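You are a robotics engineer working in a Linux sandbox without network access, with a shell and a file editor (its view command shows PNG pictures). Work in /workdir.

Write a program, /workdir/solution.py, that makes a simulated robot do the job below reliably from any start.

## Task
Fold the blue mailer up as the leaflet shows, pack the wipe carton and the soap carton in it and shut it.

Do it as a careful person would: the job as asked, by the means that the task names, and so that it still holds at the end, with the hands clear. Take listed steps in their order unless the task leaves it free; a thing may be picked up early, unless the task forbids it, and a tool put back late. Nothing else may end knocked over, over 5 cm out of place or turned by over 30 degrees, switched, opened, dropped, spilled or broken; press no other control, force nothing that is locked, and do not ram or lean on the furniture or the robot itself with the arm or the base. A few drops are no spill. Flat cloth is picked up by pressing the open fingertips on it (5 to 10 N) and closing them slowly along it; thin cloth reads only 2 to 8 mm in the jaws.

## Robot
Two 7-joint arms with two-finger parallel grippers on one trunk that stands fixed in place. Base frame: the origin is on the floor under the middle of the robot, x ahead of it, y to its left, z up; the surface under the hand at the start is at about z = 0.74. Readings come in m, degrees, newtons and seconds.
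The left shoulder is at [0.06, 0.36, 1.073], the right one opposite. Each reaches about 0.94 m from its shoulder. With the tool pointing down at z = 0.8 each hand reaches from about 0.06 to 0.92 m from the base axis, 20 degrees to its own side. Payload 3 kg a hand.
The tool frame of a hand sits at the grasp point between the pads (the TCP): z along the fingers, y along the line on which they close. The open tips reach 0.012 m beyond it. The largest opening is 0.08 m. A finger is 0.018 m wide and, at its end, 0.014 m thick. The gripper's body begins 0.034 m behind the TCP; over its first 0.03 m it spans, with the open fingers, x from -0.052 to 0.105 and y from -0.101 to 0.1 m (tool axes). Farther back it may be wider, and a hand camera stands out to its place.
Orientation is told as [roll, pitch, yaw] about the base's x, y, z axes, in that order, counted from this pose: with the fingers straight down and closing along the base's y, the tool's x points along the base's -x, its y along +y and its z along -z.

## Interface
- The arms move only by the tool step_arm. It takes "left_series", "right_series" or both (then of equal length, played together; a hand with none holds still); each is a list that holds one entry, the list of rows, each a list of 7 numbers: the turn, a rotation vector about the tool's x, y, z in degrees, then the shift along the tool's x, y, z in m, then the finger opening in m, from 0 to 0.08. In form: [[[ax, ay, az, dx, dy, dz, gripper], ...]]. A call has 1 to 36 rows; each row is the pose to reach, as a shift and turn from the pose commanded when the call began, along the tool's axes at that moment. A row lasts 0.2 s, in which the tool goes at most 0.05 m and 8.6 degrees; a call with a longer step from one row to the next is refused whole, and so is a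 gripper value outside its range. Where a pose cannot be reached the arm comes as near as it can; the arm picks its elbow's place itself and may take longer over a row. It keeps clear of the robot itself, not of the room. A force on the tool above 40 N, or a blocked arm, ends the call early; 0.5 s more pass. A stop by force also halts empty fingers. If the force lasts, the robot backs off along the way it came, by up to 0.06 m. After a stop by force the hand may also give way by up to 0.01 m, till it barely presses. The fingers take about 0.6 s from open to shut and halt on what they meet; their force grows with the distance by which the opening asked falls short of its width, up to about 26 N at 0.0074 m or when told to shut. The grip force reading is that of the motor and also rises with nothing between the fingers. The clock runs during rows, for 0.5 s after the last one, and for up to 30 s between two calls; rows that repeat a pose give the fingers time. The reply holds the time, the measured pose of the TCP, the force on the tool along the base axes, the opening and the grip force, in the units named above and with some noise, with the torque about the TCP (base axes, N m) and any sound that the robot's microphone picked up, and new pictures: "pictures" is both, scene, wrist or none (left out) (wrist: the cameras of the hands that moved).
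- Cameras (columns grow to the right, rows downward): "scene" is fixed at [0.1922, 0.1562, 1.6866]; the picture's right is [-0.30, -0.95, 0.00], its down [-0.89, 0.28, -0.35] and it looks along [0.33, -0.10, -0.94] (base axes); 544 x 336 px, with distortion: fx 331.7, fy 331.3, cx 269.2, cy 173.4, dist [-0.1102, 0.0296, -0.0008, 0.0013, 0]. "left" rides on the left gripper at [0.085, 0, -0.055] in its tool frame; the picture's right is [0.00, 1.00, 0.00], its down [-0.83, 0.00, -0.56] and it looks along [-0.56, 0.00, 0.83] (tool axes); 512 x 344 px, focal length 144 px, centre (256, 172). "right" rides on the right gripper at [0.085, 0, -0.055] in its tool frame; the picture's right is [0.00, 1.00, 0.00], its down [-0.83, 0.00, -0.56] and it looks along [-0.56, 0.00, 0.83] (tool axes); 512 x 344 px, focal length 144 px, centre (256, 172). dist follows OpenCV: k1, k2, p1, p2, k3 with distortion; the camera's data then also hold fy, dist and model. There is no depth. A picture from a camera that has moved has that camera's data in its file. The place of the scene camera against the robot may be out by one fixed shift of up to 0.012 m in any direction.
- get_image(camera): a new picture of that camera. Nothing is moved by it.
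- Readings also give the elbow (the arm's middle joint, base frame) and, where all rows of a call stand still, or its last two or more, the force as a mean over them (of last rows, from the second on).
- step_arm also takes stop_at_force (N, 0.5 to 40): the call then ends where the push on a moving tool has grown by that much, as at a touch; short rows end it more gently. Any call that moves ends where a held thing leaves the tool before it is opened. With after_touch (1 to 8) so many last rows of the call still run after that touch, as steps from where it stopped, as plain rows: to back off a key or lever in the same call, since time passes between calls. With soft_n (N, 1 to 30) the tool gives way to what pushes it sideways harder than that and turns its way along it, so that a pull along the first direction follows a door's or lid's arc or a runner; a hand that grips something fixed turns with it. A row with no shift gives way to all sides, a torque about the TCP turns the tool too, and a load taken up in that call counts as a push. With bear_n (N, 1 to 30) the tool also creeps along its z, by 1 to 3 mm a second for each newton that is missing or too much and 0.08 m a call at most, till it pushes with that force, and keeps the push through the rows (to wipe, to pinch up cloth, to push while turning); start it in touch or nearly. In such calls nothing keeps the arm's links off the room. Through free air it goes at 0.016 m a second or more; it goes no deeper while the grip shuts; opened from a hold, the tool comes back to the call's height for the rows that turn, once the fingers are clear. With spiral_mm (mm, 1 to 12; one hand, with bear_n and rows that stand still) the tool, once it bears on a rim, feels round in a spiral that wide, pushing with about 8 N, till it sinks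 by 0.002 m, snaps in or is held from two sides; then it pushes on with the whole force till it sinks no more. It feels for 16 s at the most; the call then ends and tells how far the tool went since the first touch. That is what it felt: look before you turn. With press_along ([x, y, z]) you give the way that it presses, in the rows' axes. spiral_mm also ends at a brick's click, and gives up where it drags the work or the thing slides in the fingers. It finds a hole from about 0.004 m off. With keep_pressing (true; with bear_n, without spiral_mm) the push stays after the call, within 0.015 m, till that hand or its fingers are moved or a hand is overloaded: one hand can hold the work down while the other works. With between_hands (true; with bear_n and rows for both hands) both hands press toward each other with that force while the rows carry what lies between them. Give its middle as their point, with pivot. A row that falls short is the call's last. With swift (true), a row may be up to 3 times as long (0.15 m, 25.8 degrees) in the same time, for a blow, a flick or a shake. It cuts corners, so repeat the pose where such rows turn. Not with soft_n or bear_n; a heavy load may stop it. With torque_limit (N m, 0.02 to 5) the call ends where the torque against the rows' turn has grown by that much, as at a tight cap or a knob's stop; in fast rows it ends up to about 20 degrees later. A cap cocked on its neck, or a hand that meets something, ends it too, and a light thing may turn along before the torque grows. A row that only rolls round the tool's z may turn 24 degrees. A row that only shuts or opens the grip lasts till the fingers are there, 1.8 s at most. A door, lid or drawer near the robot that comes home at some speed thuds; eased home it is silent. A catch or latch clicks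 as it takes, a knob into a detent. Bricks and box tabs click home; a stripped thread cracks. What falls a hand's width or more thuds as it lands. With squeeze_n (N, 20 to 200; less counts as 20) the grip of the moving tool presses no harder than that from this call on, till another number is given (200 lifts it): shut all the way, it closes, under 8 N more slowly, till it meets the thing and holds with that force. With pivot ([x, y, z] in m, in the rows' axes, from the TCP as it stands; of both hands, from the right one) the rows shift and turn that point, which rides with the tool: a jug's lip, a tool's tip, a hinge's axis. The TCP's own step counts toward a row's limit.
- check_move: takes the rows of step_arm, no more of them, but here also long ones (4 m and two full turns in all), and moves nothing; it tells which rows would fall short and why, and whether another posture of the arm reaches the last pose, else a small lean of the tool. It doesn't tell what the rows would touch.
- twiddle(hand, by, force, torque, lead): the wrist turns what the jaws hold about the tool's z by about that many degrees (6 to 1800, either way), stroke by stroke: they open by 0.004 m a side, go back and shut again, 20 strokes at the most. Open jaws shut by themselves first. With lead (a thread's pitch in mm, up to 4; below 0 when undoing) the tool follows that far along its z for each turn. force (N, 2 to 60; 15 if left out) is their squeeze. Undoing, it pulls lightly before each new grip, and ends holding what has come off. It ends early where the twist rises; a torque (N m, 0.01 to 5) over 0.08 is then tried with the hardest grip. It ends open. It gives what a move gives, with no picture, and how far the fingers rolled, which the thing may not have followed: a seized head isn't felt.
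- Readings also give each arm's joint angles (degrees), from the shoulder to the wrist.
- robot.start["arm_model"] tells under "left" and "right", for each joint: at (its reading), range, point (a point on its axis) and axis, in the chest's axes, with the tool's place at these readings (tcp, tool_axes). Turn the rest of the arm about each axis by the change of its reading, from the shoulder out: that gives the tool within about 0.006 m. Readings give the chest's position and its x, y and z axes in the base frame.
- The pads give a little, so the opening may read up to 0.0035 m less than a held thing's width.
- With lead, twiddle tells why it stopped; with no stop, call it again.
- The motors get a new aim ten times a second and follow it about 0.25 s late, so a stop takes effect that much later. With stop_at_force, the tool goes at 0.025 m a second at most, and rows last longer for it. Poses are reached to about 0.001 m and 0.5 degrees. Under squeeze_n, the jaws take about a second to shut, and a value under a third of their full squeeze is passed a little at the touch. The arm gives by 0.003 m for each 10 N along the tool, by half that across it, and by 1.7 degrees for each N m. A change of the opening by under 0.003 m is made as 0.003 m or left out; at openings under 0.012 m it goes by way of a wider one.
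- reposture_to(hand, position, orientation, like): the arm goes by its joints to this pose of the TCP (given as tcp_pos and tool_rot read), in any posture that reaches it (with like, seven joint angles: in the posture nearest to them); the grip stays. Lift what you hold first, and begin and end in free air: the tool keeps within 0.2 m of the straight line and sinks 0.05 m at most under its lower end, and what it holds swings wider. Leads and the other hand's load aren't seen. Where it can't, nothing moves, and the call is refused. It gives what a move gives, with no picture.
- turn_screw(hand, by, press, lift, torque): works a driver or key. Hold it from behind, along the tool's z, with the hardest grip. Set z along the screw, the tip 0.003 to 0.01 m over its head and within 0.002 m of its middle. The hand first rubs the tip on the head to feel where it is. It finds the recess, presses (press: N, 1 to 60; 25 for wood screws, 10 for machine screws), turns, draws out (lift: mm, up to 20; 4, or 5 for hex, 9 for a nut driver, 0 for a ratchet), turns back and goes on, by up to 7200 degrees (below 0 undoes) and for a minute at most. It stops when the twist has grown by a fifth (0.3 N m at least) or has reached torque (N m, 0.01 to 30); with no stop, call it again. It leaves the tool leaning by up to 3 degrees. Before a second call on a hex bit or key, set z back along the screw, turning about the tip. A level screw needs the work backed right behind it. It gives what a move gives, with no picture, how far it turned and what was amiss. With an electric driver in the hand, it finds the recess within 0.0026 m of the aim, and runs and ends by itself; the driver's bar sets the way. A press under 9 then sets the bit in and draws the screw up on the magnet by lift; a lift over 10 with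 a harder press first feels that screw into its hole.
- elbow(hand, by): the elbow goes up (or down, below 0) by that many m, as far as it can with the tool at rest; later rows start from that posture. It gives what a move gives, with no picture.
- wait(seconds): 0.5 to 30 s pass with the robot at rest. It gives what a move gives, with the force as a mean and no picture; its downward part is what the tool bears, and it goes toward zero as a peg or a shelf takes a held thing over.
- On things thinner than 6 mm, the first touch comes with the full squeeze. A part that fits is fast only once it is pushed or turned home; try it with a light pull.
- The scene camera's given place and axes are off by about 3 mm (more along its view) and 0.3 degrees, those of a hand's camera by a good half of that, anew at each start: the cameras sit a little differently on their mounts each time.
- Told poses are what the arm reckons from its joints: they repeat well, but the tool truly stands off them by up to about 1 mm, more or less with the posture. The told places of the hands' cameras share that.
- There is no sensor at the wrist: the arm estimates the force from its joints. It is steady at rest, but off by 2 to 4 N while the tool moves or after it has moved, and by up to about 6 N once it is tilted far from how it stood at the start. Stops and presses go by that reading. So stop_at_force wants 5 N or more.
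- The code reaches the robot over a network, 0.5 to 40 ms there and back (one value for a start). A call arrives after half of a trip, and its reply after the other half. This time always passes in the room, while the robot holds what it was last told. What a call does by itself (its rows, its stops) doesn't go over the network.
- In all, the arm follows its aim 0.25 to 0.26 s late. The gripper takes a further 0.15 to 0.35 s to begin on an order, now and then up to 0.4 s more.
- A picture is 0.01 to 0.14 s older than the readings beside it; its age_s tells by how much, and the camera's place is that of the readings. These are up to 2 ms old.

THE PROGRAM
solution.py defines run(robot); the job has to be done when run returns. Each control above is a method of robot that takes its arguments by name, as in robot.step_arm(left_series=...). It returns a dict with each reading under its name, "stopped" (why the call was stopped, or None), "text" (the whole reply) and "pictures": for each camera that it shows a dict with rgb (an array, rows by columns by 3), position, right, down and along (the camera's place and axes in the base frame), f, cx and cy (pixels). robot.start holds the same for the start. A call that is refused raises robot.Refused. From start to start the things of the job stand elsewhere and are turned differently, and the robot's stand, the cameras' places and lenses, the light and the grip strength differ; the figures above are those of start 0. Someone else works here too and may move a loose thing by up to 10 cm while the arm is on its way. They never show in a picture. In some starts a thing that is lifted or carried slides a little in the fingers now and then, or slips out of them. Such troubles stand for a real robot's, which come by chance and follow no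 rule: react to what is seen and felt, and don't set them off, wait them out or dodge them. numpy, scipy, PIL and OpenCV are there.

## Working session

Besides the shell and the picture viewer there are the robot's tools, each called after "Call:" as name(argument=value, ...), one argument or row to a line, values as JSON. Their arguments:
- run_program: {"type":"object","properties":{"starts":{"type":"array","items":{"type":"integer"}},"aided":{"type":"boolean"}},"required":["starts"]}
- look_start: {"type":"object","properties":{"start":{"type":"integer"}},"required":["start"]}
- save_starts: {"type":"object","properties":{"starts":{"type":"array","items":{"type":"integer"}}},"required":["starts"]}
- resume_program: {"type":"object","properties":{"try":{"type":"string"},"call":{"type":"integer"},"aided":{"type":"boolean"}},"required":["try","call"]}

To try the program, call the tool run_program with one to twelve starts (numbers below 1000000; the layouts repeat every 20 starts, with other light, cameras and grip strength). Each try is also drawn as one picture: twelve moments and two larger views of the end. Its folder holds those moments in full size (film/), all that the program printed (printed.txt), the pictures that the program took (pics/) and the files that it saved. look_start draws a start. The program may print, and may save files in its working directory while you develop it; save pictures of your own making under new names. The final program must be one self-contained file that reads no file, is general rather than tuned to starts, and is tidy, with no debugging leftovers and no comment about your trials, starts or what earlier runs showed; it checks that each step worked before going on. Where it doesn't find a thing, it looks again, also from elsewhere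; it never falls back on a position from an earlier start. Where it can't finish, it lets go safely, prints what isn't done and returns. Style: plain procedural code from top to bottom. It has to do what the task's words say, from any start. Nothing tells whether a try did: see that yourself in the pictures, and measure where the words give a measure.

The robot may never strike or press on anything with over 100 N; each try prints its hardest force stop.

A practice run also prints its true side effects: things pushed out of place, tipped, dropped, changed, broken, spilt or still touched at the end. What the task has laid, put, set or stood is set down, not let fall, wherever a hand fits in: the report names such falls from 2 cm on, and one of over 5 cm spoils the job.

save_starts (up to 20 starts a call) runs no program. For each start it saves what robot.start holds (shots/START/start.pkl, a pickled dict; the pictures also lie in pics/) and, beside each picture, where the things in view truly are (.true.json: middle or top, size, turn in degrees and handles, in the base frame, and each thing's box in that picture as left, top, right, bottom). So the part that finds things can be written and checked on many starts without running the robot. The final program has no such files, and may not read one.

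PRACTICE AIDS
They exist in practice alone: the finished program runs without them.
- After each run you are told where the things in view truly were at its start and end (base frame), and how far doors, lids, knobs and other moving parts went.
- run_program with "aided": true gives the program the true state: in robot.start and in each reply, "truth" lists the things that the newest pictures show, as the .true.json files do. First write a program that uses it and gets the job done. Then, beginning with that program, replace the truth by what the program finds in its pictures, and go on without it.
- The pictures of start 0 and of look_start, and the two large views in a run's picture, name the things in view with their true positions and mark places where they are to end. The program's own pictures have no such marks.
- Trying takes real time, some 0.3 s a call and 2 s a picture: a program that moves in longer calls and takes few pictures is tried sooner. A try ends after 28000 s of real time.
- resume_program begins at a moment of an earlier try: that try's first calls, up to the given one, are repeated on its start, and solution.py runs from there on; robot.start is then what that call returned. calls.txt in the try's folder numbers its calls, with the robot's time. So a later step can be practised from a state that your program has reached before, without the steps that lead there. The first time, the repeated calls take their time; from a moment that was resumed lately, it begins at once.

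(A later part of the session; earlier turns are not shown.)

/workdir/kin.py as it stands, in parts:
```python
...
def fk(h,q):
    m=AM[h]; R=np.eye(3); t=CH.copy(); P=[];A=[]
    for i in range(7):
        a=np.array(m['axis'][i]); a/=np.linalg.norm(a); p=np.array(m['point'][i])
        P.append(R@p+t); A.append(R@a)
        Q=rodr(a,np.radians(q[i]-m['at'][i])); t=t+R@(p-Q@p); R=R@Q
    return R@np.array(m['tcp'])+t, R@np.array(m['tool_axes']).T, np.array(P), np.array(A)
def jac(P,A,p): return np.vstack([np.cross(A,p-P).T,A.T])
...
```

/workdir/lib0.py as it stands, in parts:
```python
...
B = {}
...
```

Call:
resume_program(
  try="runs/018_start2",
  call=44,
  aided=true,
)

```text
start 2: the program ran to its end; ended at 210 s after 13 calls; force stops 0; side effects: mailer is still touched; picture: runs/019_start2/film.png
truly, at the start (base frame, m): blue mailer middle [0.413, 0.049, 0.741], turned -89.0 degrees; wipe carton middle [0.625, 0.256, 0.749], turned 5.0 degrees; blue mailer inside top [0.417, 0.049, 0.743], turned -89.0 degrees; soap carton middle [0.554, -0.228, 0.749], turned -51.0 degrees; blue mailer left lid wing middle [0.603, 0.166, 0.741], turned to 0.0 degrees (shut 90.0, open 0.0); blue mailer left back ear middle [0.506, 0.178, 0.741], turned to 0.0 degrees (shut 90.0, open 0.0); blue mailer left wall top middle [0.411, 0.219, 0.741], turned to 0.0 degrees (shut 90.0, open 0.0); blue mailer left inner wall middle [0.411, 0.253, 0.741], turned to 0.0 degrees (shut 90.0, open 0.0); blue mailer left outer wall middle [0.412, 0.184, 0.741], turned to 0.0 degrees (shut 90.0, open 0.0); blue mailer lid middle [0.603, 0.051, 0.741], turned to 0.0 degrees (shut 90.0, open 0.0); blue mailer back wall middle [0.509, 0.05, 0.741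], turned to -0.0 degrees (shut 90.0, open 0.0); yellow t-shirt middle [0.521, 0.45, 0.772], its own corners (two of the hem, then the upper outer ends) [[0.442, 0.445, 0.741], [0.514, 0.454, 0.741], [0.57, 0.351, 0.741], [0.466, 0.526, 0.741]], the middle of its top edge [0.605, 0.427, 0.745], 20% lying open; blue mailer tuck flap middle [0.693, 0.052, 0.741], turned to -0.0 degrees (shut 90.0, open 0.0); blue mailer left front ear middle [0.318, 0.177, 0.741], turned to -0.0 degrees (shut 90.0, open 0.0); mailer leaflet middle [0.835, 0.014, 0.873], turned -92.0 degrees; blue mailer right lid wing middle [0.605, -0.065, 0.741], turned to 0.0 degrees (shut 90.0, open 0.0)
truly, at the end (base frame, m): blue mailer middle [0.415, 0.048, 0.741], turned -89.0 degrees; wipe carton middle [0.625, 0.256, 0.749], turned 5.0 degrees; blue mailer inside top [0.419, 0.048, 0.743], turned -89.0 degrees; soap carton middle [0.554, -0.228, 0.749], turned -51.0 degrees; blue mailer front wall middle [0.345, 0.047, 0.772], turned to 79.8 degrees (shut 90.0, open 0.0); blue mailer back wall middle [0.51, 0.049, 0.741], turned to 0.0 degrees (shut 90.0, open 0.0); blue mailer right front ear middle [0.347, -0.082, 0.771], turned to -0.4 degrees (shut 90.0, open 0.0); blue mailer left outer wall middle [0.413, 0.183, 0.742], turned to 0.0 degrees (shut 90.0, open 0.0); blue mailer right outer wall middle [0.417, -0.087, 0.742], turned to 0.0 degrees (shut 90.0, open 0.0); blue mailer left back ear middle [0.507, 0.178, 0.742], turned to 0.0 degrees (shut 90.0, open 0.0); blue mailer right back ear middle [0.511, -0.079, 0.741], turned to 0.0 degrees (shut 90.0, open 0.0); blue mailer left front ear middle [0.343, 0.176, 0.771], turned to -0.4 degrees (shut 90.0, open 0.0); blue mailer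 lid middle [0.604, 0.051, 0.741], turned to -0.0 degrees (shut 90.0, open 0.0); blue mailer left wall top middle [0.412, 0.218, 0.742], turned to -0.0 degrees (shut 90.0, open 0.0); blue mailer right wall top middle [0.417, -0.122, 0.742], turned to -0.0 degrees (shut 90.0, open 0.0); blue mailer left lid wing middle [0.604, 0.166, 0.741], turned to 0.0 degrees (shut 90.0, open 0.0)
truly, parts that move: blue mailer left lid wing turns from 90 (shut) to 0 (open) degrees: 0 at the start, 0 to 0 on the way, 0 at the end; blue mailer left back ear turns from 90 (shut) to 0 (open) degrees: 0 at the start, 0 to 0 on the way, 0 at the end; blue mailer left wall top turns from 90 (shut) to 0 (open) degrees: 0 at the start, 0 to 0 on the way, -0 at the end; blue mailer left inner wall turns from 90 (shut) to 0 (open) degrees: 0 at the start, 0 to 0 on the way, 0 at the end; blue mailer left outer wall turns from 90 (shut) to 0 (open) degrees: 0 at the start, 0 to 0 on the way, 0 at the end; blue mailer lid turns from 90 (shut) to 0 (open) degrees: 0 at the start, 0 to 0 on the way, -0 at the end; blue mailer back wall turns from 90 (shut) to 0 (open) degrees: -0 at the start, -0 to -0 on the way, 0 at the end; blue mailer tuck flap turns from 90 (shut) to 0 (open) degrees: -0 at the start, -0 to -0 on the way, -0 at the end
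start tip [-115.1  -15.3   25.5] e [ 0.1 -0.   0.1] F [0.2 2.  0.7] w 0.0 fw=79.5
135 tip [-38.8 -15.4  34.9] e [-1.1 -0.4  0.7] F [-4.9  1.1  1.5] w 0.0 fw=134.4
wait10 tip [-38.8 -15.4  34.9] e [-1.1 -0.4  0.7] F [-4.6  1.1  1.8] w 0.0 fw=134.4
free tip [-114.9  -15.7   25. ] e [ 0.6 -0.6 -0.6] F [-0.4  1.5  0.3] w 0.0 fw=79.8
135 tip [-38.7 -15.   35.3] e [-1.   0.   1.1] F [-2.9  3.6  2.3] w 0.0 fw=134.0
wait20 tip [-38.6 -15.1  35.3] e [-0.9 -0.1  1.1] F [-2.4  3.7  2.4] w 0.0 fw=134.0
free tip [-115.4  -15.6   25.8] e [ 0.1 -0.5  0.2] F [-0.4  1.9  0.2] w 0.0 fw=79.8
135 tip [-38.9 -14.6  35. ] e [-1.   0.4  0.8] F [-4.4  2.3  1.7] w 0.0 fw=134.2
wait30 tip [-38.7 -14.7  35. ] e [-0.9  0.3  0.8] F [-3.9  2.3  2.1] w 0.0 fw=134.2
free tip [-115.7  -15.3   25.6] e [-0.3 -0.2 -0. ] F [-0.2  2.4  0.3] w 0.0 fw=79.8
wait tip [-115.6  -15.2   25.8] e [-0.2 -0.1  0.2] F [-0.2  2.5  0.5] w 0.0 fw=79.8
wait tip [-115.6  -15.2   25.8] e [-0.2 -0.1  0.2] F [0.  2.7 0.5] w 0.0 fw=79.8
```

```bash
cd /workdir && cat > model.py <<'EOF'
import numpy as np, cv2
from scipy.spatial.transform import Rotation as Rot
np.set_printoptions(precision=1, suppress=True, linewidth=200)
R0=np.diag([-1.,1,-1])
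def rect(u0,u1,v0,v1): return [(u0,v0),(u1,v0),(u1,v1),(u0,v1)]
PAN={'base':(None,(0,0),(1,0),rect(-64,64,-103,103)),
 'fw':('base',(-64,0),(-1,0),rect(-126,-64,-100,100)),
 'bw':('base',(64,0),(1,0),rect(64,127,-100,100)),
 'l':('bw',(127,0),(1,0),rect(127,251.5,-92,92)),
 'tf':('l',(251.5,0),(1,0),[(251.5,-88),(295,-88),(309,-74),(309,74),(295,88),(251.5,88)])}
EAR=[(67,100),(67,157),(70,160),(109,160),(122.5,135),(124.5,100)]
for s,n in ((1,'l'),(-1,'r')):
    m=lambda P,k=1:[(k*u,s*v) for u,v in P]
    PAN[n+'fe']=('fw',(0,s*100),(0,s),m(EAR,-1)); PAN[n+'be']=('bw',(0,s*100),(0,s),m(EAR))
    PAN[n+'ow']=('base',(0,s*103),(0,s),m(rect(-65,65,103,166.3)))
    PAN[n+'wt']=(n+'ow',(0,s*166.3),(0,s),m(rect(-61,61,166.3,173.1)))
    PAN[n+'iw']=(n+'wt',(0,s*173.1),(0,s),m([(-61,173.1),(61,173.1),(58,235),(-58,235)]))
    PAN[n+'lw']=('l',(0,s*92),(0,s),m([(129,92),(139,116),(158,134),(182,148),(226,148),(246,92)]))
def frames(A):
    F={}
    for n,(par,P,e,poly) in PAN.items():
        if par is None: F[n]=(np.eye(3),np.array([0,0,1.5])); continue
        R=Rot.from_rotvec(np.cross([*e,0],[0,0,1.])*np.radians(A.get(n,0))).as_matrix(); P=np.array([*P,0.])
        Rp,tp=F[par]; F[n]=(Rp@R,tp+Rp@(P-R@P))
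    return F
def pt(A,n,u,v,z=0):
    R,t=frames(A)[n]; return R@np.array([u,v,z])+t
def loft(secs,step=4):
    """secs: (h,x0,x1,y0,y1) -> surface points (x,y,-h) relative to the fingertip"""
    out=[]
    for a,b in zip(secs,secs[1:]):
        a=np.array(a,float);b=np.array(b,float)
        for t in np.linspace(0,1,int(max(2,abs(b-a).max()/step+1))):
            h,x0,x1,y0,y1=a+(b-a)*t
            X=np.linspace(x0,x1,int(abs(x1-x0)/step+2));Y=np.linspace(y0,y1,int(abs(y1-y0)/step+2))
            if h==secs[0][0]: out+=[(x,y,-h) for x in X for y in Y]
            else: out+=[(x,y,-h) for x in X for y in (y0,y1)]+[(x,y,-h) for x in (x0,x1) for y in Y]
    return np.array(out)
def fingers(g,step=2):
    f=loft([(0,-8.8,8.8,g/2,g/2+14),(35,-10.5,10.5,g/2,g/2+26),(46,-10.5,10.5,g/2,g/2+26)],step); return np.vstack([f,f*[1,-1,1]])
PARTS={'body':loft([(46,-16,16,-101,101),(70,-22,22,-103,103),(112,-28,28,-100,100)],5),
 'block':loft([(53,-52,-20,-15,15),(93,-52,-20,-15,15)],5),
 'cam':np.vstack([loft([(57,84,90,-22,22),(68,68,97,-22,22),(81,70,106,-22,22),(95,80,90,-22,22)],5),loft([(82,70,85,-12,12),(100,28,45,-12,12),(112,28,45,-12,12)],5)]),
 'wrist':np.array([(50*np.cos(a),50*np.sin(a),-h) for h in range(112,260,6) for a in np.linspace(0,6.283,50)])}
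def pdist(Q,poly):
    P=np.array(poly,float); E=np.roll(P,-1,0)-P; D=Q[:,None,:2]-P
    t=np.clip((D*E).sum(2)/(E*E).sum(1),0,1); d=np.linalg.norm(D-t[...,None]*E,axis=2).min(1)
    c=E[:,0]*D[...,1]-E[:,1]*D[...,0]; ins=(c>=0).all(1)|(c<=0).all(1)
    z=np.abs(Q[:,2])-1.5
    return np.where(ins,np.where(z<1.1,-d,z),np.hypot(d,np.maximum(z,0)))
def bR(r=0,p=0,y=0): return Rot.from_euler('zxy',[y,r,p],degrees=True).as_matrix()@R0
def hR(y=0,lean=0,roll=0):
    """heading y; lean>0 = top toward the camera side; roll about tool x"""
    return Rot.from_euler('ZYX',[y,-lean,roll],degrees=True).as_matrix()@R0
def clear(tip,R,A,g=None,skip=(),top=3):
    F=frames(A); o=[]; parts=dict(PARTS)
    if g is not None: parts['fing']=fingers(g,3)
    for k,P in parts.items():
        W=P@R.T+tip
        if k!='fing': o.append((W[:,2].min(),k,'table'))
        for n,(Rp,t) in F.items():
            if k=='fing' and n in skip: continue
            Q=(W-t)@Rp; poly=np.array(PAN[n][3]); m=(np.abs(Q[:,2])<30)&(Q[:,:2]>poly.min(0)-30).all(1)&(Q[:,:2]<poly.max(0)+30).all(1)
            if m.any(): o.append((pdist(Q[m],poly).min(),k,n))
    o.sort(); return [(round(float(d),1),a,b) for d,a,b in o[:top]]
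def handgap(t1,R1,t2,R2):
    from scipy.spatial import cKDTree
    P=np.vstack([*PARTS.values(),fingers(0,5)]); return round(float(cKDTree(P@R1.T+t1).query(P@R2.T+t2)[0].min()))
EOF
cat > t1.py <<'EOF'
from model import *
print(handgap(np.array([-135,-15,0]),bR(),np.array([30,0,3]),bR(0,0,-90)), handgap(np.array([-135,-15,0]),bR(),np.array([20,-10,3]),bR(-30,0,-90)),handgap(np.array([-38,-15,35]),bR(0,-25,0),np.array([25,0,6]),bR(0,22,-180)))
# back-left ear: best hand orientation by ear angle
for phi in (-8,10,30,50,70,90,110,125,140):
    A=dict(fw=90,bw=80,lbe=phi); R,t=frames(A)['lbe']; n=R[:,2]; res=[]
    for y in range(-90,11,15):
      for lean in (0,15,30,40):
        for roll in (-20,0,20):
          for hz in (25,35):
            H=hR(y,lean,roll); f=fingers(0,4); f=f[f[:,2]>-14]@H.T; c=f[np.argmax(f@n)]
            tip=pt(A,'lbe',64+hz,150,-1.5)-c*[1,1,0]
            cl=clear(tip,H,A,top=1)[0]; res.append((cl[0],y,lean,roll,hz,cl[1:]))
    res.sort(reverse=True); print(phi,res[:3])
    globals().setdefault('ALL',{})[phi]={r[1:5]:r[0] for r in res}
best=sorted(((min(ALL[p][k] for p in ALL),k) for k in ALL[90]),reverse=True)[:8]
for b,k in best: print(k,[ALL[p][k] for p in ALL])
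EOF
time python3 t1.py
```

```text
10 2 21
-8 [(12.1, -45, 30, -20, 25, ('body', 'llw')), (11.9, -60, 40, -20, 35, ('cam', 'table')), (11.9, -75, 40, -20, 35, ('cam', 'table'))]
10 [(18.0, -15, 30, -20, 25, ('block', 'llw')), (16.0, -15, 30, -20, 35, ('block', 'llw')), (14.1, 0, 30, -20, 35, ('body', 'llw'))]
30 [(18.9, 0, 15, -20, 25, ('body', 'llw')), (16.9, 0, 15, -20, 35, ('block', 'llw')), (16.8, -90, 40, 20, 35, ('body', 'lfe'))]
50 [(19.1, -90, 40, 0, 35, ('block', 'llw')), (18.4, -90, 40, 0, 25, ('cam', 'table')), (15.0, -75, 40, 0, 35, ('block', 'llw'))]
70 [(22.6, -30, 30, -20, 25, ('block', 'llw')), (20.3, -30, 30, -20, 35, ('block', 'llw')), (18.5, -30, 40, -20, 35, ('cam', 'liw'))]
90 [(20.4, -15, 15, 0, 35, ('cam', 'lfe')), (19.1, -45, 40, -20, 35, ('cam', 'liw')), (17.6, -60, 40, -20, 35, ('body', 'llw'))]
110 [(19.0, 0, 15, 0, 35, ('cam', 'fw')), (18.6, -45, 40, -20, 35, ('cam', 'liw')), (17.7, -15, 15, 0, 35, ('cam', 'lfe'))]
125 [(14.9, 0, 15, 0, 35, ('cam', 'fw')), (14.4, -15, 15, 0, 35, ('cam', 'fw')), (13.4, -30, 15, 0, 35, ('block', 'l'))]
140 [(11.7, 0, 15, 0, 35, ('cam', 'fw')), (9.0, -15, 15, 0, 35, ('block', 'l')), (3.7, 0, 15, 0, 25, ('cam', 'fw'))]
(-60, 40, 0, 25) [-2.5, -1.2, 12.4, 1.0, -1.5, -1.7, -4.2, -5.2, -6.6]
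(-60, 40, -20, 25) [2.1, 2.8, 7.7, 10.0, 8.6, 9.2, 8.8, 2.1, -8.1]
(-45, 30, -20, 25) [12.1, 8.4, -7.4, 8.6, 12.7, 16.0, 13.5, -11.1, -10.6]
(-45, 30, -20, 35) [8.1, 7.1, -12.4, 4.3, 12.4, 16.0, 13.5, -2.5, -7.4]
(-60, 40, 0, 35) [-7.2, -6.3, 8.6, 8.0, 8.3, 8.0, 5.7, -1.4, -12.7]
(-60, 40, -20, 35) [11.9, 1.8, 4.6, 7.8, 14.3, 17.6, 6.5, -4.2, -14.0]
(-45, 30, 0, 35) [-5.6, -14.2, -10.7, 13.2, 12.4, 13.0, 1.5, 1.2, -14.6]
(-15, 30, 0, 35) [-1.4, -1.1, -1.2, 1.7, -8.4, 6.3, 5.4, -3.8, -14.9]
real	0m10.002s
user	0m10.069s
sys	0m0.044s
```

```bash
cd /workdir && cat > core.py <<'EOF'
import numpy as np
import cv2
from scipy.spatial.transform import Rotation as Rot

HANDS = ("left", "right")
DOWN = np.diag([-1.0, 1.0, -1.0])   # tool axes with the fingers straight down
TIP = 12.0                          # the fingertips reach this far beyond the TCP
S = {}                              # robot, last reply, commanded poses, pose of the mailer


def turn(axes, degrees):
    return Rot.from_euler(axes, degrees, degrees=True).as_matrix()


def measured(hand):
    """The TCP (mm) and the tool's axes as last read."""
    return 1000 * np.array(S["last"][hand + "_tcp_pos"]), turn("xyz", S["last"][hand + "_tool_rot"]) @ DOWN


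def set_box(x, y, heading):
    S["origin"], S["heading"] = np.array([x, y, S["table"]]), heading
    S["axes"] = turn("z", heading)


def pose(point, heading=0, lean=0, roll=0, gap=0, at=(0, 0), side=1, step=40):
    """A hand pose that puts the point `at` of the fingertips on `point` of the mailer's frame.

    lean tilts the hand toward its camera; side -1 mirrors the pose; step is the way per row."""
    axes = S["axes"] @ turn("ZYX", [side * heading, -lean, side * roll]) @ DOWN
    place = S["origin"] + S["axes"] @ (np.array(point, float) * [1, side, 1])
    return place - axes @ [at[0], side * at[1], TIP], axes, gap, step


def rows_through(hand, poses):
    place, axes = S[hand][:2]
    rows = []
    for goal, goal_axes, gap, step in poses:
        twist = Rot.from_matrix(axes.T @ goal_axes).as_rotvec()
        count = int(np.ceil(max(1, np.linalg.norm(goal - place) / step - 1e-6, np.degrees(np.linalg.norm(twist)) / 8.2)))
        for part in np.arange(1, count + 1) / count:
            rows.append((place + (goal - place) * part, axes @ Rot.from_rotvec(twist * part).as_matrix(), gap))
        place, axes = goal, goal_axes
    return rows


def series(hand, rows):
    place, axes = S[hand][:2]
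    return [[[*Rot.from_matrix(axes.T @ a).as_rotvec(degrees=True).tolist(), *(axes.T @ (p - place) / 1000).tolist(), gap / 1000]
             for p, a, gap in rows]]


def move(paths, **options):
    """Take each hand through its poses. False if the move was stopped or fell short."""
    rows = {hand: rows_through(hand, poses) for hand, poses in paths.items()}
    count = max(map(len, rows.values()))
    rows = {hand: r + r[-1:] * (count - len(r)) for hand, r in rows.items()}
    for first in range(0, count, 36):
        part = {hand: r[first:first + 36] for hand, r in rows.items()}
        reply = S["last"] = S["robot"].step_arm(**{hand + "_series": series(hand, r) for hand, r in part.items()}, **options)
        S.update({hand: r[-1] for hand, r in part.items()})
        short = [hand for hand in HANDS if reply["stopped"] or hand + " hand out of reach" in reply["text"]]
        for hand in short:
            S[hand] = (*measured(hand), S[hand][2])
        if short:
            return False
    return True


def wait(seconds):
    S["last"] = S["robot"].wait(seconds=seconds)


def begin(robot):
    S.update(robot=robot, last=robot.start, table=740.0)
    for hand in HANDS:
        S[hand] = (*measured(hand), float(np.clip(1000 * robot.start[hand + "_width"], 0, 80)))
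EOF
cat > dev.py <<'EOF'

# ---------------- development aids
import pickle
np.set_printoptions(precision=1, suppress=True, linewidth=200)
TR = {}
_move = move
def move(paths, **options):
    ok = _move(paths, **options)
    r = S['last']
    extra = [l for l in r['text'].splitlines() if not l.startswith(('t:', 'left_', 'right_', 'chest', 'left joints', 'right joints', 'pictures', 'stops so', 'truth'))]
    if extra: print('!!', ' '.join(extra)[:170])
    return ok
def note(r):
    for t in r.get('truth', []):
        n = t['name']
        if 'now' in t: TR[''.join(w[0] for w in n.split()[2:])] = t['now']
        else: TR[n] = t
def snap(cam):
    r = S['robot'].get_image(camera=cam); note(r); return r
def true_box():
    note(S['last']); t = TR['blue mailer']; set_box(1000*t['centre'][0], 1000*t['centre'][1], t['yaw']+90)
def tell(tag, hands='', keys=''):
    r = S['last']; note(r); o = [str(tag)]
    for h in HANDS:
        if h[0] in hands:
            p, R = measured(h); A = S['axes'].T
            o += [h[0].upper(), np.round(A@(p+R[:,2]*12-S['origin']),1), 'e', np.round(A@(p-S[h][0]),1), 'F', np.round(A@r[h+'_ft_force']).astype(int), 'w%.1f'%(1000*r[h+'_width'])]
    for k in keys.split():
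        if k == 'box':
            t = TR['blue mailer']; o += ['box', np.round(S['axes'].T@(1000*np.array(t['centre'])-S['origin'])).astype(int), '%.1f'%(t['yaw']+90-S['heading']), t['tilt']]
        else: o.append(f'{k}={TR.get(k)}')
    print(*o)
EOF
cat > e1.py <<'EOF'

def run(robot):
    begin(robot); set_box(413,49,.7)
    hold=lambda z,du=0,step=40: pose((30+du,-15,z),-180,22,gap=40,at=(8.8,0),step=step)
    work=lambda u,z,step=40: pose((u,-20,z),-12,0,2.8,gap=80,at=(-8.5,-40),step=step)
    move({'left':[pose((60,60,120),-180,22,gap=40)],'right':[work(-150,120)]})
    move({'left':[hold(20),hold(7,step=5)],'right':[work(-133,20),work(-133,4,5)]})
    snap('right'); tell('above','lr','fw box')
    move({'left':[hold(-2.5,step=1)],'right':[work(-133,0,.5)]}); tell('down','lr','fw box')
    z0=measured('right')[0][2]-S['right'][0][2]; print(z0)
    move({'right':[work(-133,z0+.5,1),work(-128,z0+.5,1)]}); tell('near','r','fw box')
    for u in (-125,-123):
        move({'right':[work(u,z0+.5,1)]}); tell(u,'r','fw box')
    for th in (6,12,18,24,30,36):
        t=np.radians(th); move({'right':[work(-64-59*np.cos(t),z0+.5+59*np.sin(t),2)]}); tell(th,'r','fw box')
    snap('right')
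EOF
cat > b.sh <<'EOF'
#!/bin/sh
cd /workdir && cat core.py $(ls steps.py 2>/dev/null) dev.py e1.py > solution.py && python3 -m py_compile solution.py
EOF
chmod +x b.sh && ./b.sh
```

```text
(no output)
```

Call:
run_program(
  starts=[2],
  aided=true,
)

```text
start 2: the program ran to its end; ended at 21 s after 14 calls; force stops 1, the hardest at 40 N; side effects: mailer is still touched; picture: runs/020_start2/film.png
truly, at the start (base frame, m): blue mailer middle [0.413, 0.049, 0.741], turned -89.0 degrees; wipe carton middle [0.625, 0.256, 0.749], turned 5.0 degrees; blue mailer inside top [0.417, 0.049, 0.743], turned -89.0 degrees; soap carton middle [0.554, -0.228, 0.749], turned -51.0 degrees; blue mailer left lid wing middle [0.603, 0.166, 0.741], turned to 0.0 degrees (shut 90.0, open 0.0); blue mailer left back ear middle [0.506, 0.178, 0.741], turned to 0.0 degrees (shut 90.0, open 0.0); blue mailer left wall top middle [0.411, 0.219, 0.741], turned to 0.0 degrees (shut 90.0, open 0.0); blue mailer left inner wall middle [0.411, 0.253, 0.741], turned to 0.0 degrees (shut 90.0, open 0.0); blue mailer left outer wall middle [0.412, 0.184, 0.741], turned to 0.0 degrees (shut 90.0, open 0.0); blue mailer lid middle [0.603, 0.051, 0.741], turned to 0.0 degrees (shut 90.0, open 0.0); blue mailer back wall middle [0.509, 0.05, 0.741], turned to -0.0 degrees (shut 90.0, open 0.0); yellow t-shirt middle [0.521, 0.45, 0.772], its own corners (two of the hem, then the upper outer ends) [[0.442, 0.445, 0.741], [0.514, 0.454, 0.741], [0.57, 0.351, 0.741], [0.466, 0.526, 0.741]], the middle of its top edge [0.605, 0.427, 0.745], 20% lying open; blue mailer tuck flap middle [0.693, 0.052, 0.741], turned to -0.0 degrees (shut 90.0, open 0.0); blue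 mailer left front ear middle [0.318, 0.177, 0.741], turned to -0.0 degrees (shut 90.0, open 0.0); mailer leaflet middle [0.835, 0.014, 0.873], turned -92.0 degrees; blue mailer right lid wing middle [0.605, -0.065, 0.741], turned to 0.0 degrees (shut 90.0, open 0.0)
truly, at the end (base frame, m): blue mailer middle [0.415, 0.048, 0.741], turned -89.0 degrees; wipe carton middle [0.625, 0.256, 0.749], turned 5.0 degrees; blue mailer inside top [0.419, 0.048, 0.743], turned -89.0 degrees; soap carton middle [0.554, -0.228, 0.749], turned -51.0 degrees; blue mailer front wall middle [0.32, 0.047, 0.742], turned to 0.0 degrees (shut 90.0, open 0.0); blue mailer back wall middle [0.511, 0.049, 0.741], turned to 0.0 degrees (shut 90.0, open 0.0); blue mailer left front ear middle [0.319, 0.176, 0.742], turned to -0.0 degrees (shut 90.0, open 0.0); blue mailer right outer wall middle [0.416, -0.087, 0.742], turned to 0.0 degrees (shut 90.0, open 0.0); blue mailer right back ear middle [0.511, -0.079, 0.742], turned to 0.0 degrees (shut 90.0, open 0.0); blue mailer left outer wall middle [0.414, 0.183, 0.742], turned to 0.0 degrees (shut 90.0, open 0.0); blue mailer right front ear middle [0.322, -0.081, 0.742], turned to 0.0 degrees (shut 90.0, open 0.0); blue mailer right wall top middle [0.417, -0.122, 0.742], turned to -0.0 degrees (shut 90.0, open 0.0); blue mailer left back ear middle [0.508, 0.178, 0.742], turned to 0.0 degrees (shut 90.0, open 0.0); blue mailer lid middle [0.604, 0.05, 0.741], turned to -0.0 degrees (shut 90.0, open 0.0); blue mailer left wall top middle [0.413, 0.218, 0.742], turned to -0.0 degrees (shut 90.0, open 0.0); blue mailer right inner wall middle [0.417, -0.156, 0.742], turned to -0.0 degrees (shut 90.0, open 0.0)
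truly, parts that move: blue mailer left lid wing turns from 90 (shut) to 0 (open) degrees: 0 at the start, 0 to 0 on the way, 0 at the end; blue mailer left back ear turns from 90 (shut) to 0 (open) degrees: 0 at the start, 0 to 0 on the way, 0 at the end; blue mailer left wall top turns from 90 (shut) to 0 (open) degrees: 0 at the start, 0 to 0 on the way, -0 at the end; blue mailer left inner wall turns from 90 (shut) to 0 (open) degrees: 0 at the start, 0 to 0 on the way, 0 at the end; blue mailer left outer wall turns from 90 (shut) to 0 (open) degrees: 0 at the start, 0 to 0 on the way, 0 at the end; blue mailer lid turns from 90 (shut) to 0 (open) degrees: 0 at the start, 0 to 0 on the way, -0 at the end; blue mailer back wall turns from 90 (shut) to 0 (open) degrees: -0 at the start, -0 to -0 on the way, 0 at the end; blue mailer tuck flap turns from 90 (shut) to 0 (open) degrees: -0 at the start, -0 to -0 on the way, -0 at the end
above L [ 21.7 -15.   10. ] e [-0.1 -0.  -0.3] F [-1  1  2] w40.1 R [-133.    20.2    6.2] e [ 0.1 -0.6  0.3] F [ 0 -2  0] w80.0 fw=0.0 box [0 0 1] 0.3 0
down L [ 21.9 -15.2   6.2] e [ 0.1 -0.2  5.4] F [-6  6 19] w40.1 R [-133.5   20.7    3.4] e [-0.4 -0.1  1.5] F [ 1 -1  3] w80.0 fw=0.0 box [0 0 1] 0.3 0
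1.4603355600781924
near R [-129.    20.8    4.3] e [-0.9 -0.1  0.4] F [ 0 -1  0] w80.0 fw=-0.0 box [0 0 1] 0.3 0
-125 R [-126.    20.8    4.6] e [-0.9 -0.   0.7] F [-2  0  0] w80.0 fw=0.0 box [1 0 1] 0.3 0
!! stopped in row 1 (left hand): the force on the tool passed its limit at 40 N (the readings are from after the stop); the commanded pose is now the measured one
-123 R [-125.5   20.7    4.7] e [0. 0. 0.] F [0 0 0] w80.0 fw=0.0 box [ 1 -1  1] 0.3 0
6 R [-123.1   20.9   10.2] e [-0.4  0.   0.1] F [0 0 0] w80.0 fw=0.0 box [ 2 -1  1] 0.3 0
12 R [-122.2   20.5   15.7] e [-0.4 -0.4 -0.5] F [0 0 0] w80.0 fw=0.0 box [ 2 -1  1] 0.3 0
18 R [-119.8   20.5   21.9] e [ 0.4 -0.3 -0.2] F [0 0 0] w80.0 fw=0.0 box [ 2 -1  1] 0.3 0
24 R [-118.3   20.4   27.8] e [-0.3 -0.5 -0.1] F [ 0 -1 -1] w80.0 fw=0.0 box [ 2 -1  1] 0.3 0
30 R [-115.5   20.6   33. ] e [-0.3 -0.3 -0.4] F [1 1 0] w80.0 fw=0.0 box [ 2 -1  1] 0.3 0
36 R [-111.7   20.8   38. ] e [ 0.1 -0.1 -0.6] F [1 0 0] w80.0 fw=0.0 box [ 2 -1  1] 0.3 0
```

```bash
cd /workdir && python3 - <<'EOF'
s=open('dev.py').read()
s=s.replace("""    r = S['last']
    extra""","""    r = S['last']
    LOG.append(({k: v for k, v in r.items() if k != 'pictures'}, {h: S[h] for h in HANDS})); pickle.dump(LOG, open('log.pkl', 'wb'))
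    extra""").replace("TR = {}","TR = {}; LOG = []")
open('dev.py','w').write(s)
EOF
cat kin.py; cat > e1.py <<'EOF'

def run(robot):
    begin(robot); set_box(413,49,0)
    for o in ((0,0),(-180,22),(-90,28)):
        P={'left':np.array([120.,195,0]),'right':np.array([-10.,-300,0])}
        if o[0]==0: P['left']=np.array([10.,280,0])
        def at(h,d,step=40):
            s=1 if h=='left' else -1
            r=np.array([413+P[h][0]-60,49+P[h][1]-360*s,0]); r/=np.linalg.norm(r); t=np.cross([0,0,1],r)
            return pose((P[h]+r*d[0]+t*d[1]+[0,0,d[2]])*[1,s,1],*o,at=(8.8,0),side=s,step=step)
        both=lambda *ds:move({h:[at(h,d[:3],d[3]) for d in ds] for h in HANDS})
        both((0,0,150,40),(0,0,20,30),(0,0,3,5)); both((0,0,-1,.5))
        for d in ((-1,0,-3),(-3,0,-7),(-4,0,-7),(-6,0,-7),(-4,0,-7),(-1,0,-7),(-3,0,-7),(-3,2.5,-7),(-3,1,-7),(-3,-2.5,-7),(-3,0,-7),(-2,0,-5),(0,0,-1),(0,0,3)):
            both((*d,1)); tell(d,'lr')
        both((0,0,150,40))
EOF
./b.sh
```

```text
import numpy as np, pickle
from scipy.spatial.transform import Rotation as Rot
np.set_printoptions(precision=3,suppress=True,linewidth=200)
AM=pickle.load(open('/workdir/shots/0/start.pkl','rb'))['arm_model']; CH=np.array([0,0,1.073])
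def rodr(a,t):
    K=np.array([[0,-a[2],a[1]],[a[2],0,-a[0]],[-a[1],a[0],0]]); return np.eye(3)+np.sin(t)*K+(1-np.cos(t))*K@K
def fk(h,q):
    m=AM[h]; R=np.eye(3); t=CH.copy(); P=[];A=[]
    for i in range(7):
        a=np.array(m['axis'][i]); a/=np.linalg.norm(a); p=np.array(m['point'][i])
        P.append(R@p+t); A.append(R@a)
        Q=rodr(a,np.radians(q[i]-m['at'][i])); t=t+R@(p-Q@p); R=R@Q
    return R@np.array(m['tcp'])+t, R@np.array(m['tool_axes']).T, np.array(P), np.array(A)
def jac(P,A,p): return np.vstack([np.cross(A,p-P).T,A.T])
if __name__=='__main__':
    for h,q,Fs in (('left',[18.6, 33.9, 16.3, 122.6, 4.9, 43.2, -149.6],[(9.7,.4,5.7),(-1,1.3,12.7)]),('right',[36.8, 26.5, 18.1, 142.9, -33.7, 14.2, 85.2],[(-15.7,-2.4,3.4),(-10.3,-1.8,1.9)])):
        p,R,P,A=fk(h,q); print(p)
        J=jac(P,A,p); Jt=jac(P,A,p+.012*R[:,2])
        for K in ([600,600,600,600,250,150,50],[600]*4+[100]*3,[1000,1000,1000,1000,250,100,50]):
            C=J@np.diag(1/np.array(K))@Jt[:3].T
            for F in Fs: print(h,K,F,1000*C[:3]@F,np.degrees(C[3:]@F))
```

Call:
run_program(
  starts=[2],
  aided=true,
)

```text
start 2: the program ran to its end; ended at 72 s after 51 calls; force stops 1, the hardest at 40 N; side effects: none; picture: runs/021_start2/film.png
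truly, at the start (base frame, m): blue mailer middle [0.413, 0.049, 0.741], turned -89.0 degrees; wipe carton middle [0.625, 0.256, 0.749], turned 5.0 degrees; blue mailer inside top [0.417, 0.049, 0.743], turned -89.0 degrees; soap carton middle [0.554, -0.228, 0.749], turned -51.0 degrees; blue mailer left lid wing middle [0.603, 0.166, 0.741], turned to 0.0 degrees (shut 90.0, open 0.0); blue mailer left back ear middle [0.506, 0.178, 0.741], turned to 0.0 degrees (shut 90.0, open 0.0); blue mailer left wall top middle [0.411, 0.219, 0.741], turned to 0.0 degrees (shut 90.0, open 0.0); blue mailer left inner wall middle [0.411, 0.253, 0.741], turned to 0.0 degrees (shut 90.0, open 0.0); blue mailer left outer wall middle [0.412, 0.184, 0.741], turned to 0.0 degrees (shut 90.0, open 0.0); blue mailer lid middle [0.603, 0.051, 0.741], turned to 0.0 degrees (shut 90.0, open 0.0); blue mailer back wall middle [0.509, 0.05, 0.741], turned to -0.0 degrees (shut 90.0, open 0.0); yellow t-shirt middle [0.521, 0.45, 0.772], its own corners (two of the hem, then the upper outer ends) [[0.442, 0.445, 0.741], [0.514, 0.454, 0.741], [0.57, 0.351, 0.741], [0.466, 0.526, 0.741]], the middle of its top edge [0.605, 0.427, 0.745], 20% lying open; blue mailer tuck flap middle [0.693, 0.052, 0.741], turned to -0.0 degrees (shut 90.0, open 0.0); blue mailer left front ear middle [0.318, 0.177, 0.741], turned to -0.0 degrees (shut 90.0, open 0.0); mailer leaflet middle [0.835, 0.014, 0.873], turned -92.0 degrees; blue mailer right lid wing middle [0.605, -0.065, 0.741], turned to 0.0 degrees (shut 90.0, open 0.0)
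truly, at the end (base frame, m): blue mailer middle [0.413, 0.049, 0.741], turned -89.0 degrees; wipe carton middle [0.625, 0.256, 0.749], turned 5.0 degrees; blue mailer inside top [0.417, 0.049, 0.743], turned -89.0 degrees; soap carton middle [0.554, -0.228, 0.749], turned -51.0 degrees; blue mailer left back ear middle [0.506, 0.178, 0.741], turned to 0.0 degrees (shut 90.0, open 0.0); blue mailer right inner wall middle [0.415, -0.155, 0.741], turned to 0.0 degrees (shut 90.0, open 0.0); blue mailer left lid wing middle [0.603, 0.166, 0.741], turned to 0.0 degrees (shut 90.0, open 0.0); blue mailer left inner wall middle [0.411, 0.253, 0.741], turned to 0.0 degrees (shut 90.0, open 0.0); blue mailer left wall top middle [0.411, 0.219, 0.741], turned to 0.0 degrees (shut 90.0, open 0.0); blue mailer right wall top middle [0.415, -0.121, 0.741], turned to 0.0 degrees (shut 90.0, open 0.0); blue mailer left outer wall middle [0.412, 0.184, 0.741], turned to 0.0 degrees (shut 90.0, open 0.0); blue mailer right outer wall middle [0.414, -0.086, 0.741], turned to 0.0 degrees (shut 90.0, open 0.0); yellow t-shirt middle [0.521, 0.45, 0.772], its own corners (two of the hem, then the upper outer ends) [[0.442, 0.445, 0.741], [0.514, 0.454, 0.741], [0.57, 0.351, 0.741], [0.466, 0.526, 0.741]], the middle of its top edge [0.605, 0.427, 0.745], 20% lying open; blue mailer right front ear middle [0.32, -0.081, 0.741], turned to -0.0 degrees (shut 90.0, open 0.0); blue mailer back wall middle [0.509, 0.05, 0.741], turned to -0.0 degrees (shut 90.0, open 0.0); blue mailer right back ear middle [0.509, -0.079, 0.741], turned to 0.0 degrees (shut 90.0, open 0.0)
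truly, parts that move: blue mailer left lid wing turns from 90 (shut) to 0 (open) degrees: 0 at the start, 0 to 0 on the way, 0 at the end; blue mailer left back ear turns from 90 (shut) to 0 (open) degrees: 0 at the start, 0 to 0 on the way, 0 at the end; blue mailer left wall top turns from 90 (shut) to 0 (open) degrees: 0 at the start, 0 to 0 on the way, 0 at the end; blue mailer left inner wall turns from 90 (shut) to 0 (open) degrees: 0 at the start, 0 to 0 on the way, 0 at the end; blue mailer left outer wall turns from 90 (shut) to 0 (open) degrees: 0 at the start, 0 to 0 on the way, 0 at the end; blue mailer lid turns from 90 (shut) to 0 (open) degrees: 0 at the start, 0 to 0 on the way, 0 at the end; blue mailer back wall turns from 90 (shut) to 0 (open) degrees: -0 at the start, -0 to -0 on the way, -0 at the end; blue mailer tuck flap turns from 90 (shut) to 0 (open) degrees: -0 at the start, -0 to -0 on the way, -0 at the end
  7.8] F [ 3 -6 23] w0.0
(-3, -2.5, -7) L [111.7 195.    3.6] e [3.3 1.7 7.4] F [ 0  6 20] w0.0 R [ -17.5 -300.4    4.1] e [2.7 2.9 7.8] F [ 0  2 23] w0.0
(-3, 0, -7) L [111.7 195.    3.6] e [ 2.7 -0.7  7.4] F [-2  0 20] w0.0 R [ -17.5 -300.3    4. ] e [3.4 0.6 7.8] F [ 2 -3 23] w0.0
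(-2, 0, -5) L [111.6 195.    3.7] e [ 1.7 -0.5  5.4] F [-3  1 17] w0.0 R [ -17.5 -300.3    4.1] e [2.5 0.3 5.8] F [ 2 -4 18] w0.0
(0, 0, -1) L [111.7 195.    3.7] e [-0.1  0.   1.4] F [-3  1  7] w0.0 R [ -17.5 -300.3    4.1] e [ 0.7 -0.3  1.8] F [ 2 -5  6] w0.0
(0, 0, 3) L [111.4 195.3   5.7] e [-0.4  0.3 -0.6] F [0 0 0] w0.0 R [ -17.6 -299.6    6.1] e [ 0.6  0.4 -0.2] F [ 2 -2 -1] w0.0
(-1, 0, -3) L [119.6 187.1   4.4] e [ 0.5 -0.4  3.3] F [-2  0 11] w0.0 R [  -9.5 -291.8    4.8] e [1.5 0.7 3.7] F [ 2  0 13] w0.0
(-3, 0, -7) L [119.5 187.1   4.4] e [ 2.3 -0.9  7.3] F [ 1 -1 19] w0.0 R [  -9.5 -291.8    4.8] e [3.3 1.3 7.7] F [ 5  0 24] w0.0
(-4, 0, -7) L [119.5 187.1   4.4] e [ 3.3 -1.   7.3] F [ 4 -3 19] w0.0 R [  -9.5 -291.9    4.8] e [4.2 1.5 7.7] F [ 8  1 24] w0.0
(-6, 0, -7) L [119.4 187.1   4.4] e [ 5.1 -1.5  7.3] F [ 8 -4 18] w0.0 R [  -9.5 -291.9    4.9] e [6.1 2.1 7.8] F [12  4 22] w0.0
(-4, 0, -7) L [119.4 187.1   4.4] e [ 3.2 -1.   7.3] F [ 5 -3 18] w0.0 R [  -9.5 -291.9    4.8] e [4.2 1.5 7.7] F [ 8  1 24] w0.0
(-1, 0, -7) L [119.5 187.1   4.4] e [ 0.4 -0.4  7.3] F [-3  0 20] w0.0 R [  -9.6 -291.8    4.8] e [1.4 0.7 7.7] F [ 0  0 26] w0.0
(-3, 0, -7) L [119.5 187.2   4.4] e [ 2.3 -0.8  7.3] F [ 1 -2 20] w0.0 R [  -9.6 -291.9    4.8] e [3.3 1.2 7.7] F [ 4  2 25] w0.0
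(-3, 2.5, -7) L [119.5 187.1   4.4] e [ 1.7 -3.2  7.3] F [-1 -6 20] w0.0 R [  -9.5 -291.8    4.8] e [ 4.  -1.1  7.7] F [ 8 -4 24] w0.0
(-3, 1, -7) L [119.5 187.1   4.4] e [ 2.1 -1.7  7.3] F [ 0 -4 20] w0.0 R [  -9.5 -291.8    4.8] e [3.6 0.3 7.7] F [ 7 -2 24] w0.0
(-3, -2.5, -7) L [119.5 187.1   4.4] e [2.9 1.5 7.3] F [ 2  3 19] w0.0 R [  -9.6 -291.9    4.9] e [2.5 3.6 7.7] F [ 4  7 25] w0.0
(-3, 0, -7) L [119.5 187.2   4.4] e [ 2.3 -0.8  7.3] F [ 1 -2 20] w0.0 R [  -9.6 -291.9    4.8] e [3.3 1.2 7.7] F [ 4  2 24] w0.0
(-2, 0, -5) L [119.5 187.2   4.4] e [ 1.3 -0.5  5.3] F [-2  0 16] w0.0 R [  -9.6 -291.8    4.8] e [2.3 1.  5.7] F [ 3  1 19] w0.0
(0, 0, -1) L [119.5 187.1   4.4] e [-0.5 -0.2  1.3] F [-3  1  6] w0.0 R [  -9.5 -291.8    4.8] e [0.5 0.4 1.7] F [ 1 -2  7] w0.0
(0, 0, 3) L [119.4 187.2   6.5] e [-0.6 -0.1 -0.6] F [-2  2 -1] w0.0 R [  -9.6 -291.7    6.7] e [ 0.4  0.5 -0.4] F [ 2 -1 -1] w0.0
```

```bash
cd /workdir && cat > t2.py <<'EOF'
from kin import *
from scipy.optimize import least_squares
L=pickle.load(open('runs/021_start2/log.pkl','rb')); D=[]
for i,(r,c) in enumerate(L):
    if r['stopped']: print(i,r['stopped'][:60])
    for h in ('left','right'):
        e=1000*np.array(r[h+'_tcp_pos'])-c[h][0]
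        if e[2]>1.2 and i>=17:
            p,R,P,A=fk(h,r[h+'_joint angles']); cp=p+R@[.0088,0,.012]
            D.append((h,i//17,e,np.array(r[h+'_ft_force']),jac(P,A,p)[:3],jac(P,A,cp)[:3],p))
for h in ('left','right'):
  for g in (1,2):
    d=[x for x in D if x[:2]==(h,g)]; E=np.array([[*x[2],1] for x in d]); F=np.array([x[3] for x in d])
    K=np.linalg.lstsq(E,F,rcond=None)[0].T; p=d[0][6]; r=p-[.06,.36 if h=='left' else -.36,0]; r[2]=0; rr=np.linalg.norm(r); r/=rr; B=np.array([r,np.cross([0,0,1],r),[0,0,1]])
    C=B@np.linalg.inv(K[:,:3])@B.T; print(h,g,'reach',round(rr,3),'C',C.ravel(),'F0',B@K[:,3],'res',(E@K.T-F).std(0))
def res(x):
    o=[]
    for h,g,e,F,J,Jc,p in D:
        k=(h=='right')*2+g-1; C=1000*J@np.diag(np.exp(-x[:7]))@Jc.T
        o.append(np.linalg.solve(C,e)+x[7+3*k:10+3*k]-F)
    return np.ravel(o)
s=least_squares(res,np.r_[np.log([1000]*7),np.zeros(12)]); print(np.exp(s.x[:7]),s.x[7:],s.fun.std())
EOF
python3 t2.py
```

```text
1 stopped in row 7 (right hand): the force on the tool passed 
left 1 reach 0.483 C [ 0.514 -0.003  0.161  0.034  0.376  0.013  0.156  0.008  0.44 ] F0 [-1.288  0.443  3.339] res [0.721 0.29  0.797]
left 2 reach 0.487 C [ 0.397 -0.017  0.073  0.059  0.471  0.05   0.105  0.039  0.41 ] F0 [-1.373  1.277  2.286] res [0.745 0.328 0.343]
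right 1 reach 0.357 C [ 0.464  0.062  0.133 -0.054  0.427 -0.013  0.136 -0.007  0.352] F0 [-0.143 -3.327  1.339] res [0.429 0.748 0.088]
right 2 reach 0.361 C [ 0.4    0.042  0.042  0.006  0.417 -0.038  0.085 -0.025  0.326] F0 [-0.985 -2.675  2.209] res [0.579 0.649 0.148]Traceback (most recent call last):
  File "/workdir/t2.py", line 22, in <module>
    s=least_squares(res,np.r_[np.log([1000]*7),np.zeros(12)]); print(np.exp(s.x[:7]),s.x[7:],s.fun.std())
    return func(*args, **kwargs)
    result = trf(vector_fun.fun, vector_fun.jac, x0, f0, J0, lb, ub, ftol, xtol,
                 gtol, max_nfev, x_scale, loss_function, tr_solver,
                 tr_options.copy(), verbose, callback=callback_wrapped)
    return trf_no_bounds(
        fun, jac, x0, f0, J0, ftol, xtol, gtol, max_nfev, x_scale,
        loss_function, tr_solver, tr_options, verbose, callback=callback)
    f_new = fun(x_new)
    self._update_fun()
    ~~~~~~~~~~~~~~~~^^
    self.f = self.fun_wrapped(xp_copy(self.x))
             ~~~~~~~~~~~~~~~~^^^^^^^^^^^^^^^^^
    return np.atleast_1d(self.fun(x))
                         ~~~~~~~~^^^
    return self.f(x, *self.args, **self.kwargs)
           ~~~~~~^^^^^^^^^^^^^^^^^^^^^^^^^^^^^^
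  File "/workdir/t2.py", line 20, in res
    o.append(np.linalg.solve(C,e)+x[7+3*k:10+3*k]-F)
             ~~~~~~~~~~~~~~~^^^^^
    r = gufunc(a, b, signature=signature)
    raise LinAlgError("Singular matrix")
numpy.linalg.LinAlgError: Singular matrix
```

```bash
cd /workdir && cat >> core.py <<'EOF'


def pushing(hand, where, force):
    """The pose `where`, aimed so far beyond a touch that the arm pushes with this force (mailer's axes)."""
    outward = (where[0] - [60, 360 if hand == "left" else -360, 0]) * [1, 1, 0]
    outward /= np.linalg.norm(outward)
    force = S["axes"] @ force
    give = force * [0.43, 0.43, 0.38] + 0.13 * (outward * force[2] + np.array([0, 0, outward @ force]))
    return (where[0] + give, *where[1:])
EOF
cat > e1.py <<'EOF'

def run(robot):
    begin(robot); set_box(413,49,.7); h='right'; G=58
    def P(u,z,roll,at,gap=G,step=40): return pose((u,25,z),-90,0,roll,gap=gap,at=(0,at),side=-1,step=step)
    move({h:[P(-133,100,1,-G/2),P(-133,12,1,-G/2,step=30),P(-133,3,1,-G/2,step=3),P(-133,2.5,1,-G/2,step=1)]})
    snap('right'); tell('above','r','fw box')
    move({h:[P(-124,2.5,1,-G/2,step=2)]}); tell('nudged','r','fw box')
    piv=-124+G+14
    move({h:[pushing(h,P(piv,3.5,1,G/2+14,step=.4),[0,0,-12])]}); tell('press','r','fw box'); print(S['last']['right_tool_rot'])
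    move({h:[pushing(h,P(piv,3.5,1,G/2+14,G-4),[0,0,-12])]*3}); tell('squeeze','r','fw box'); print(S['last']['right_gripper_force'])
    for ro in (-3,-8,-14,-20,-26,-32):
        move({h:[pushing(h,P(piv,3.5,ro,G/2+14,G-4,step=1),[0,0,-12])]}); tell(ro,'r','fw box'); print(S['last']['right_gripper_force'])
    snap('right')
EOF
./b.sh
```

```text
(no output)
```

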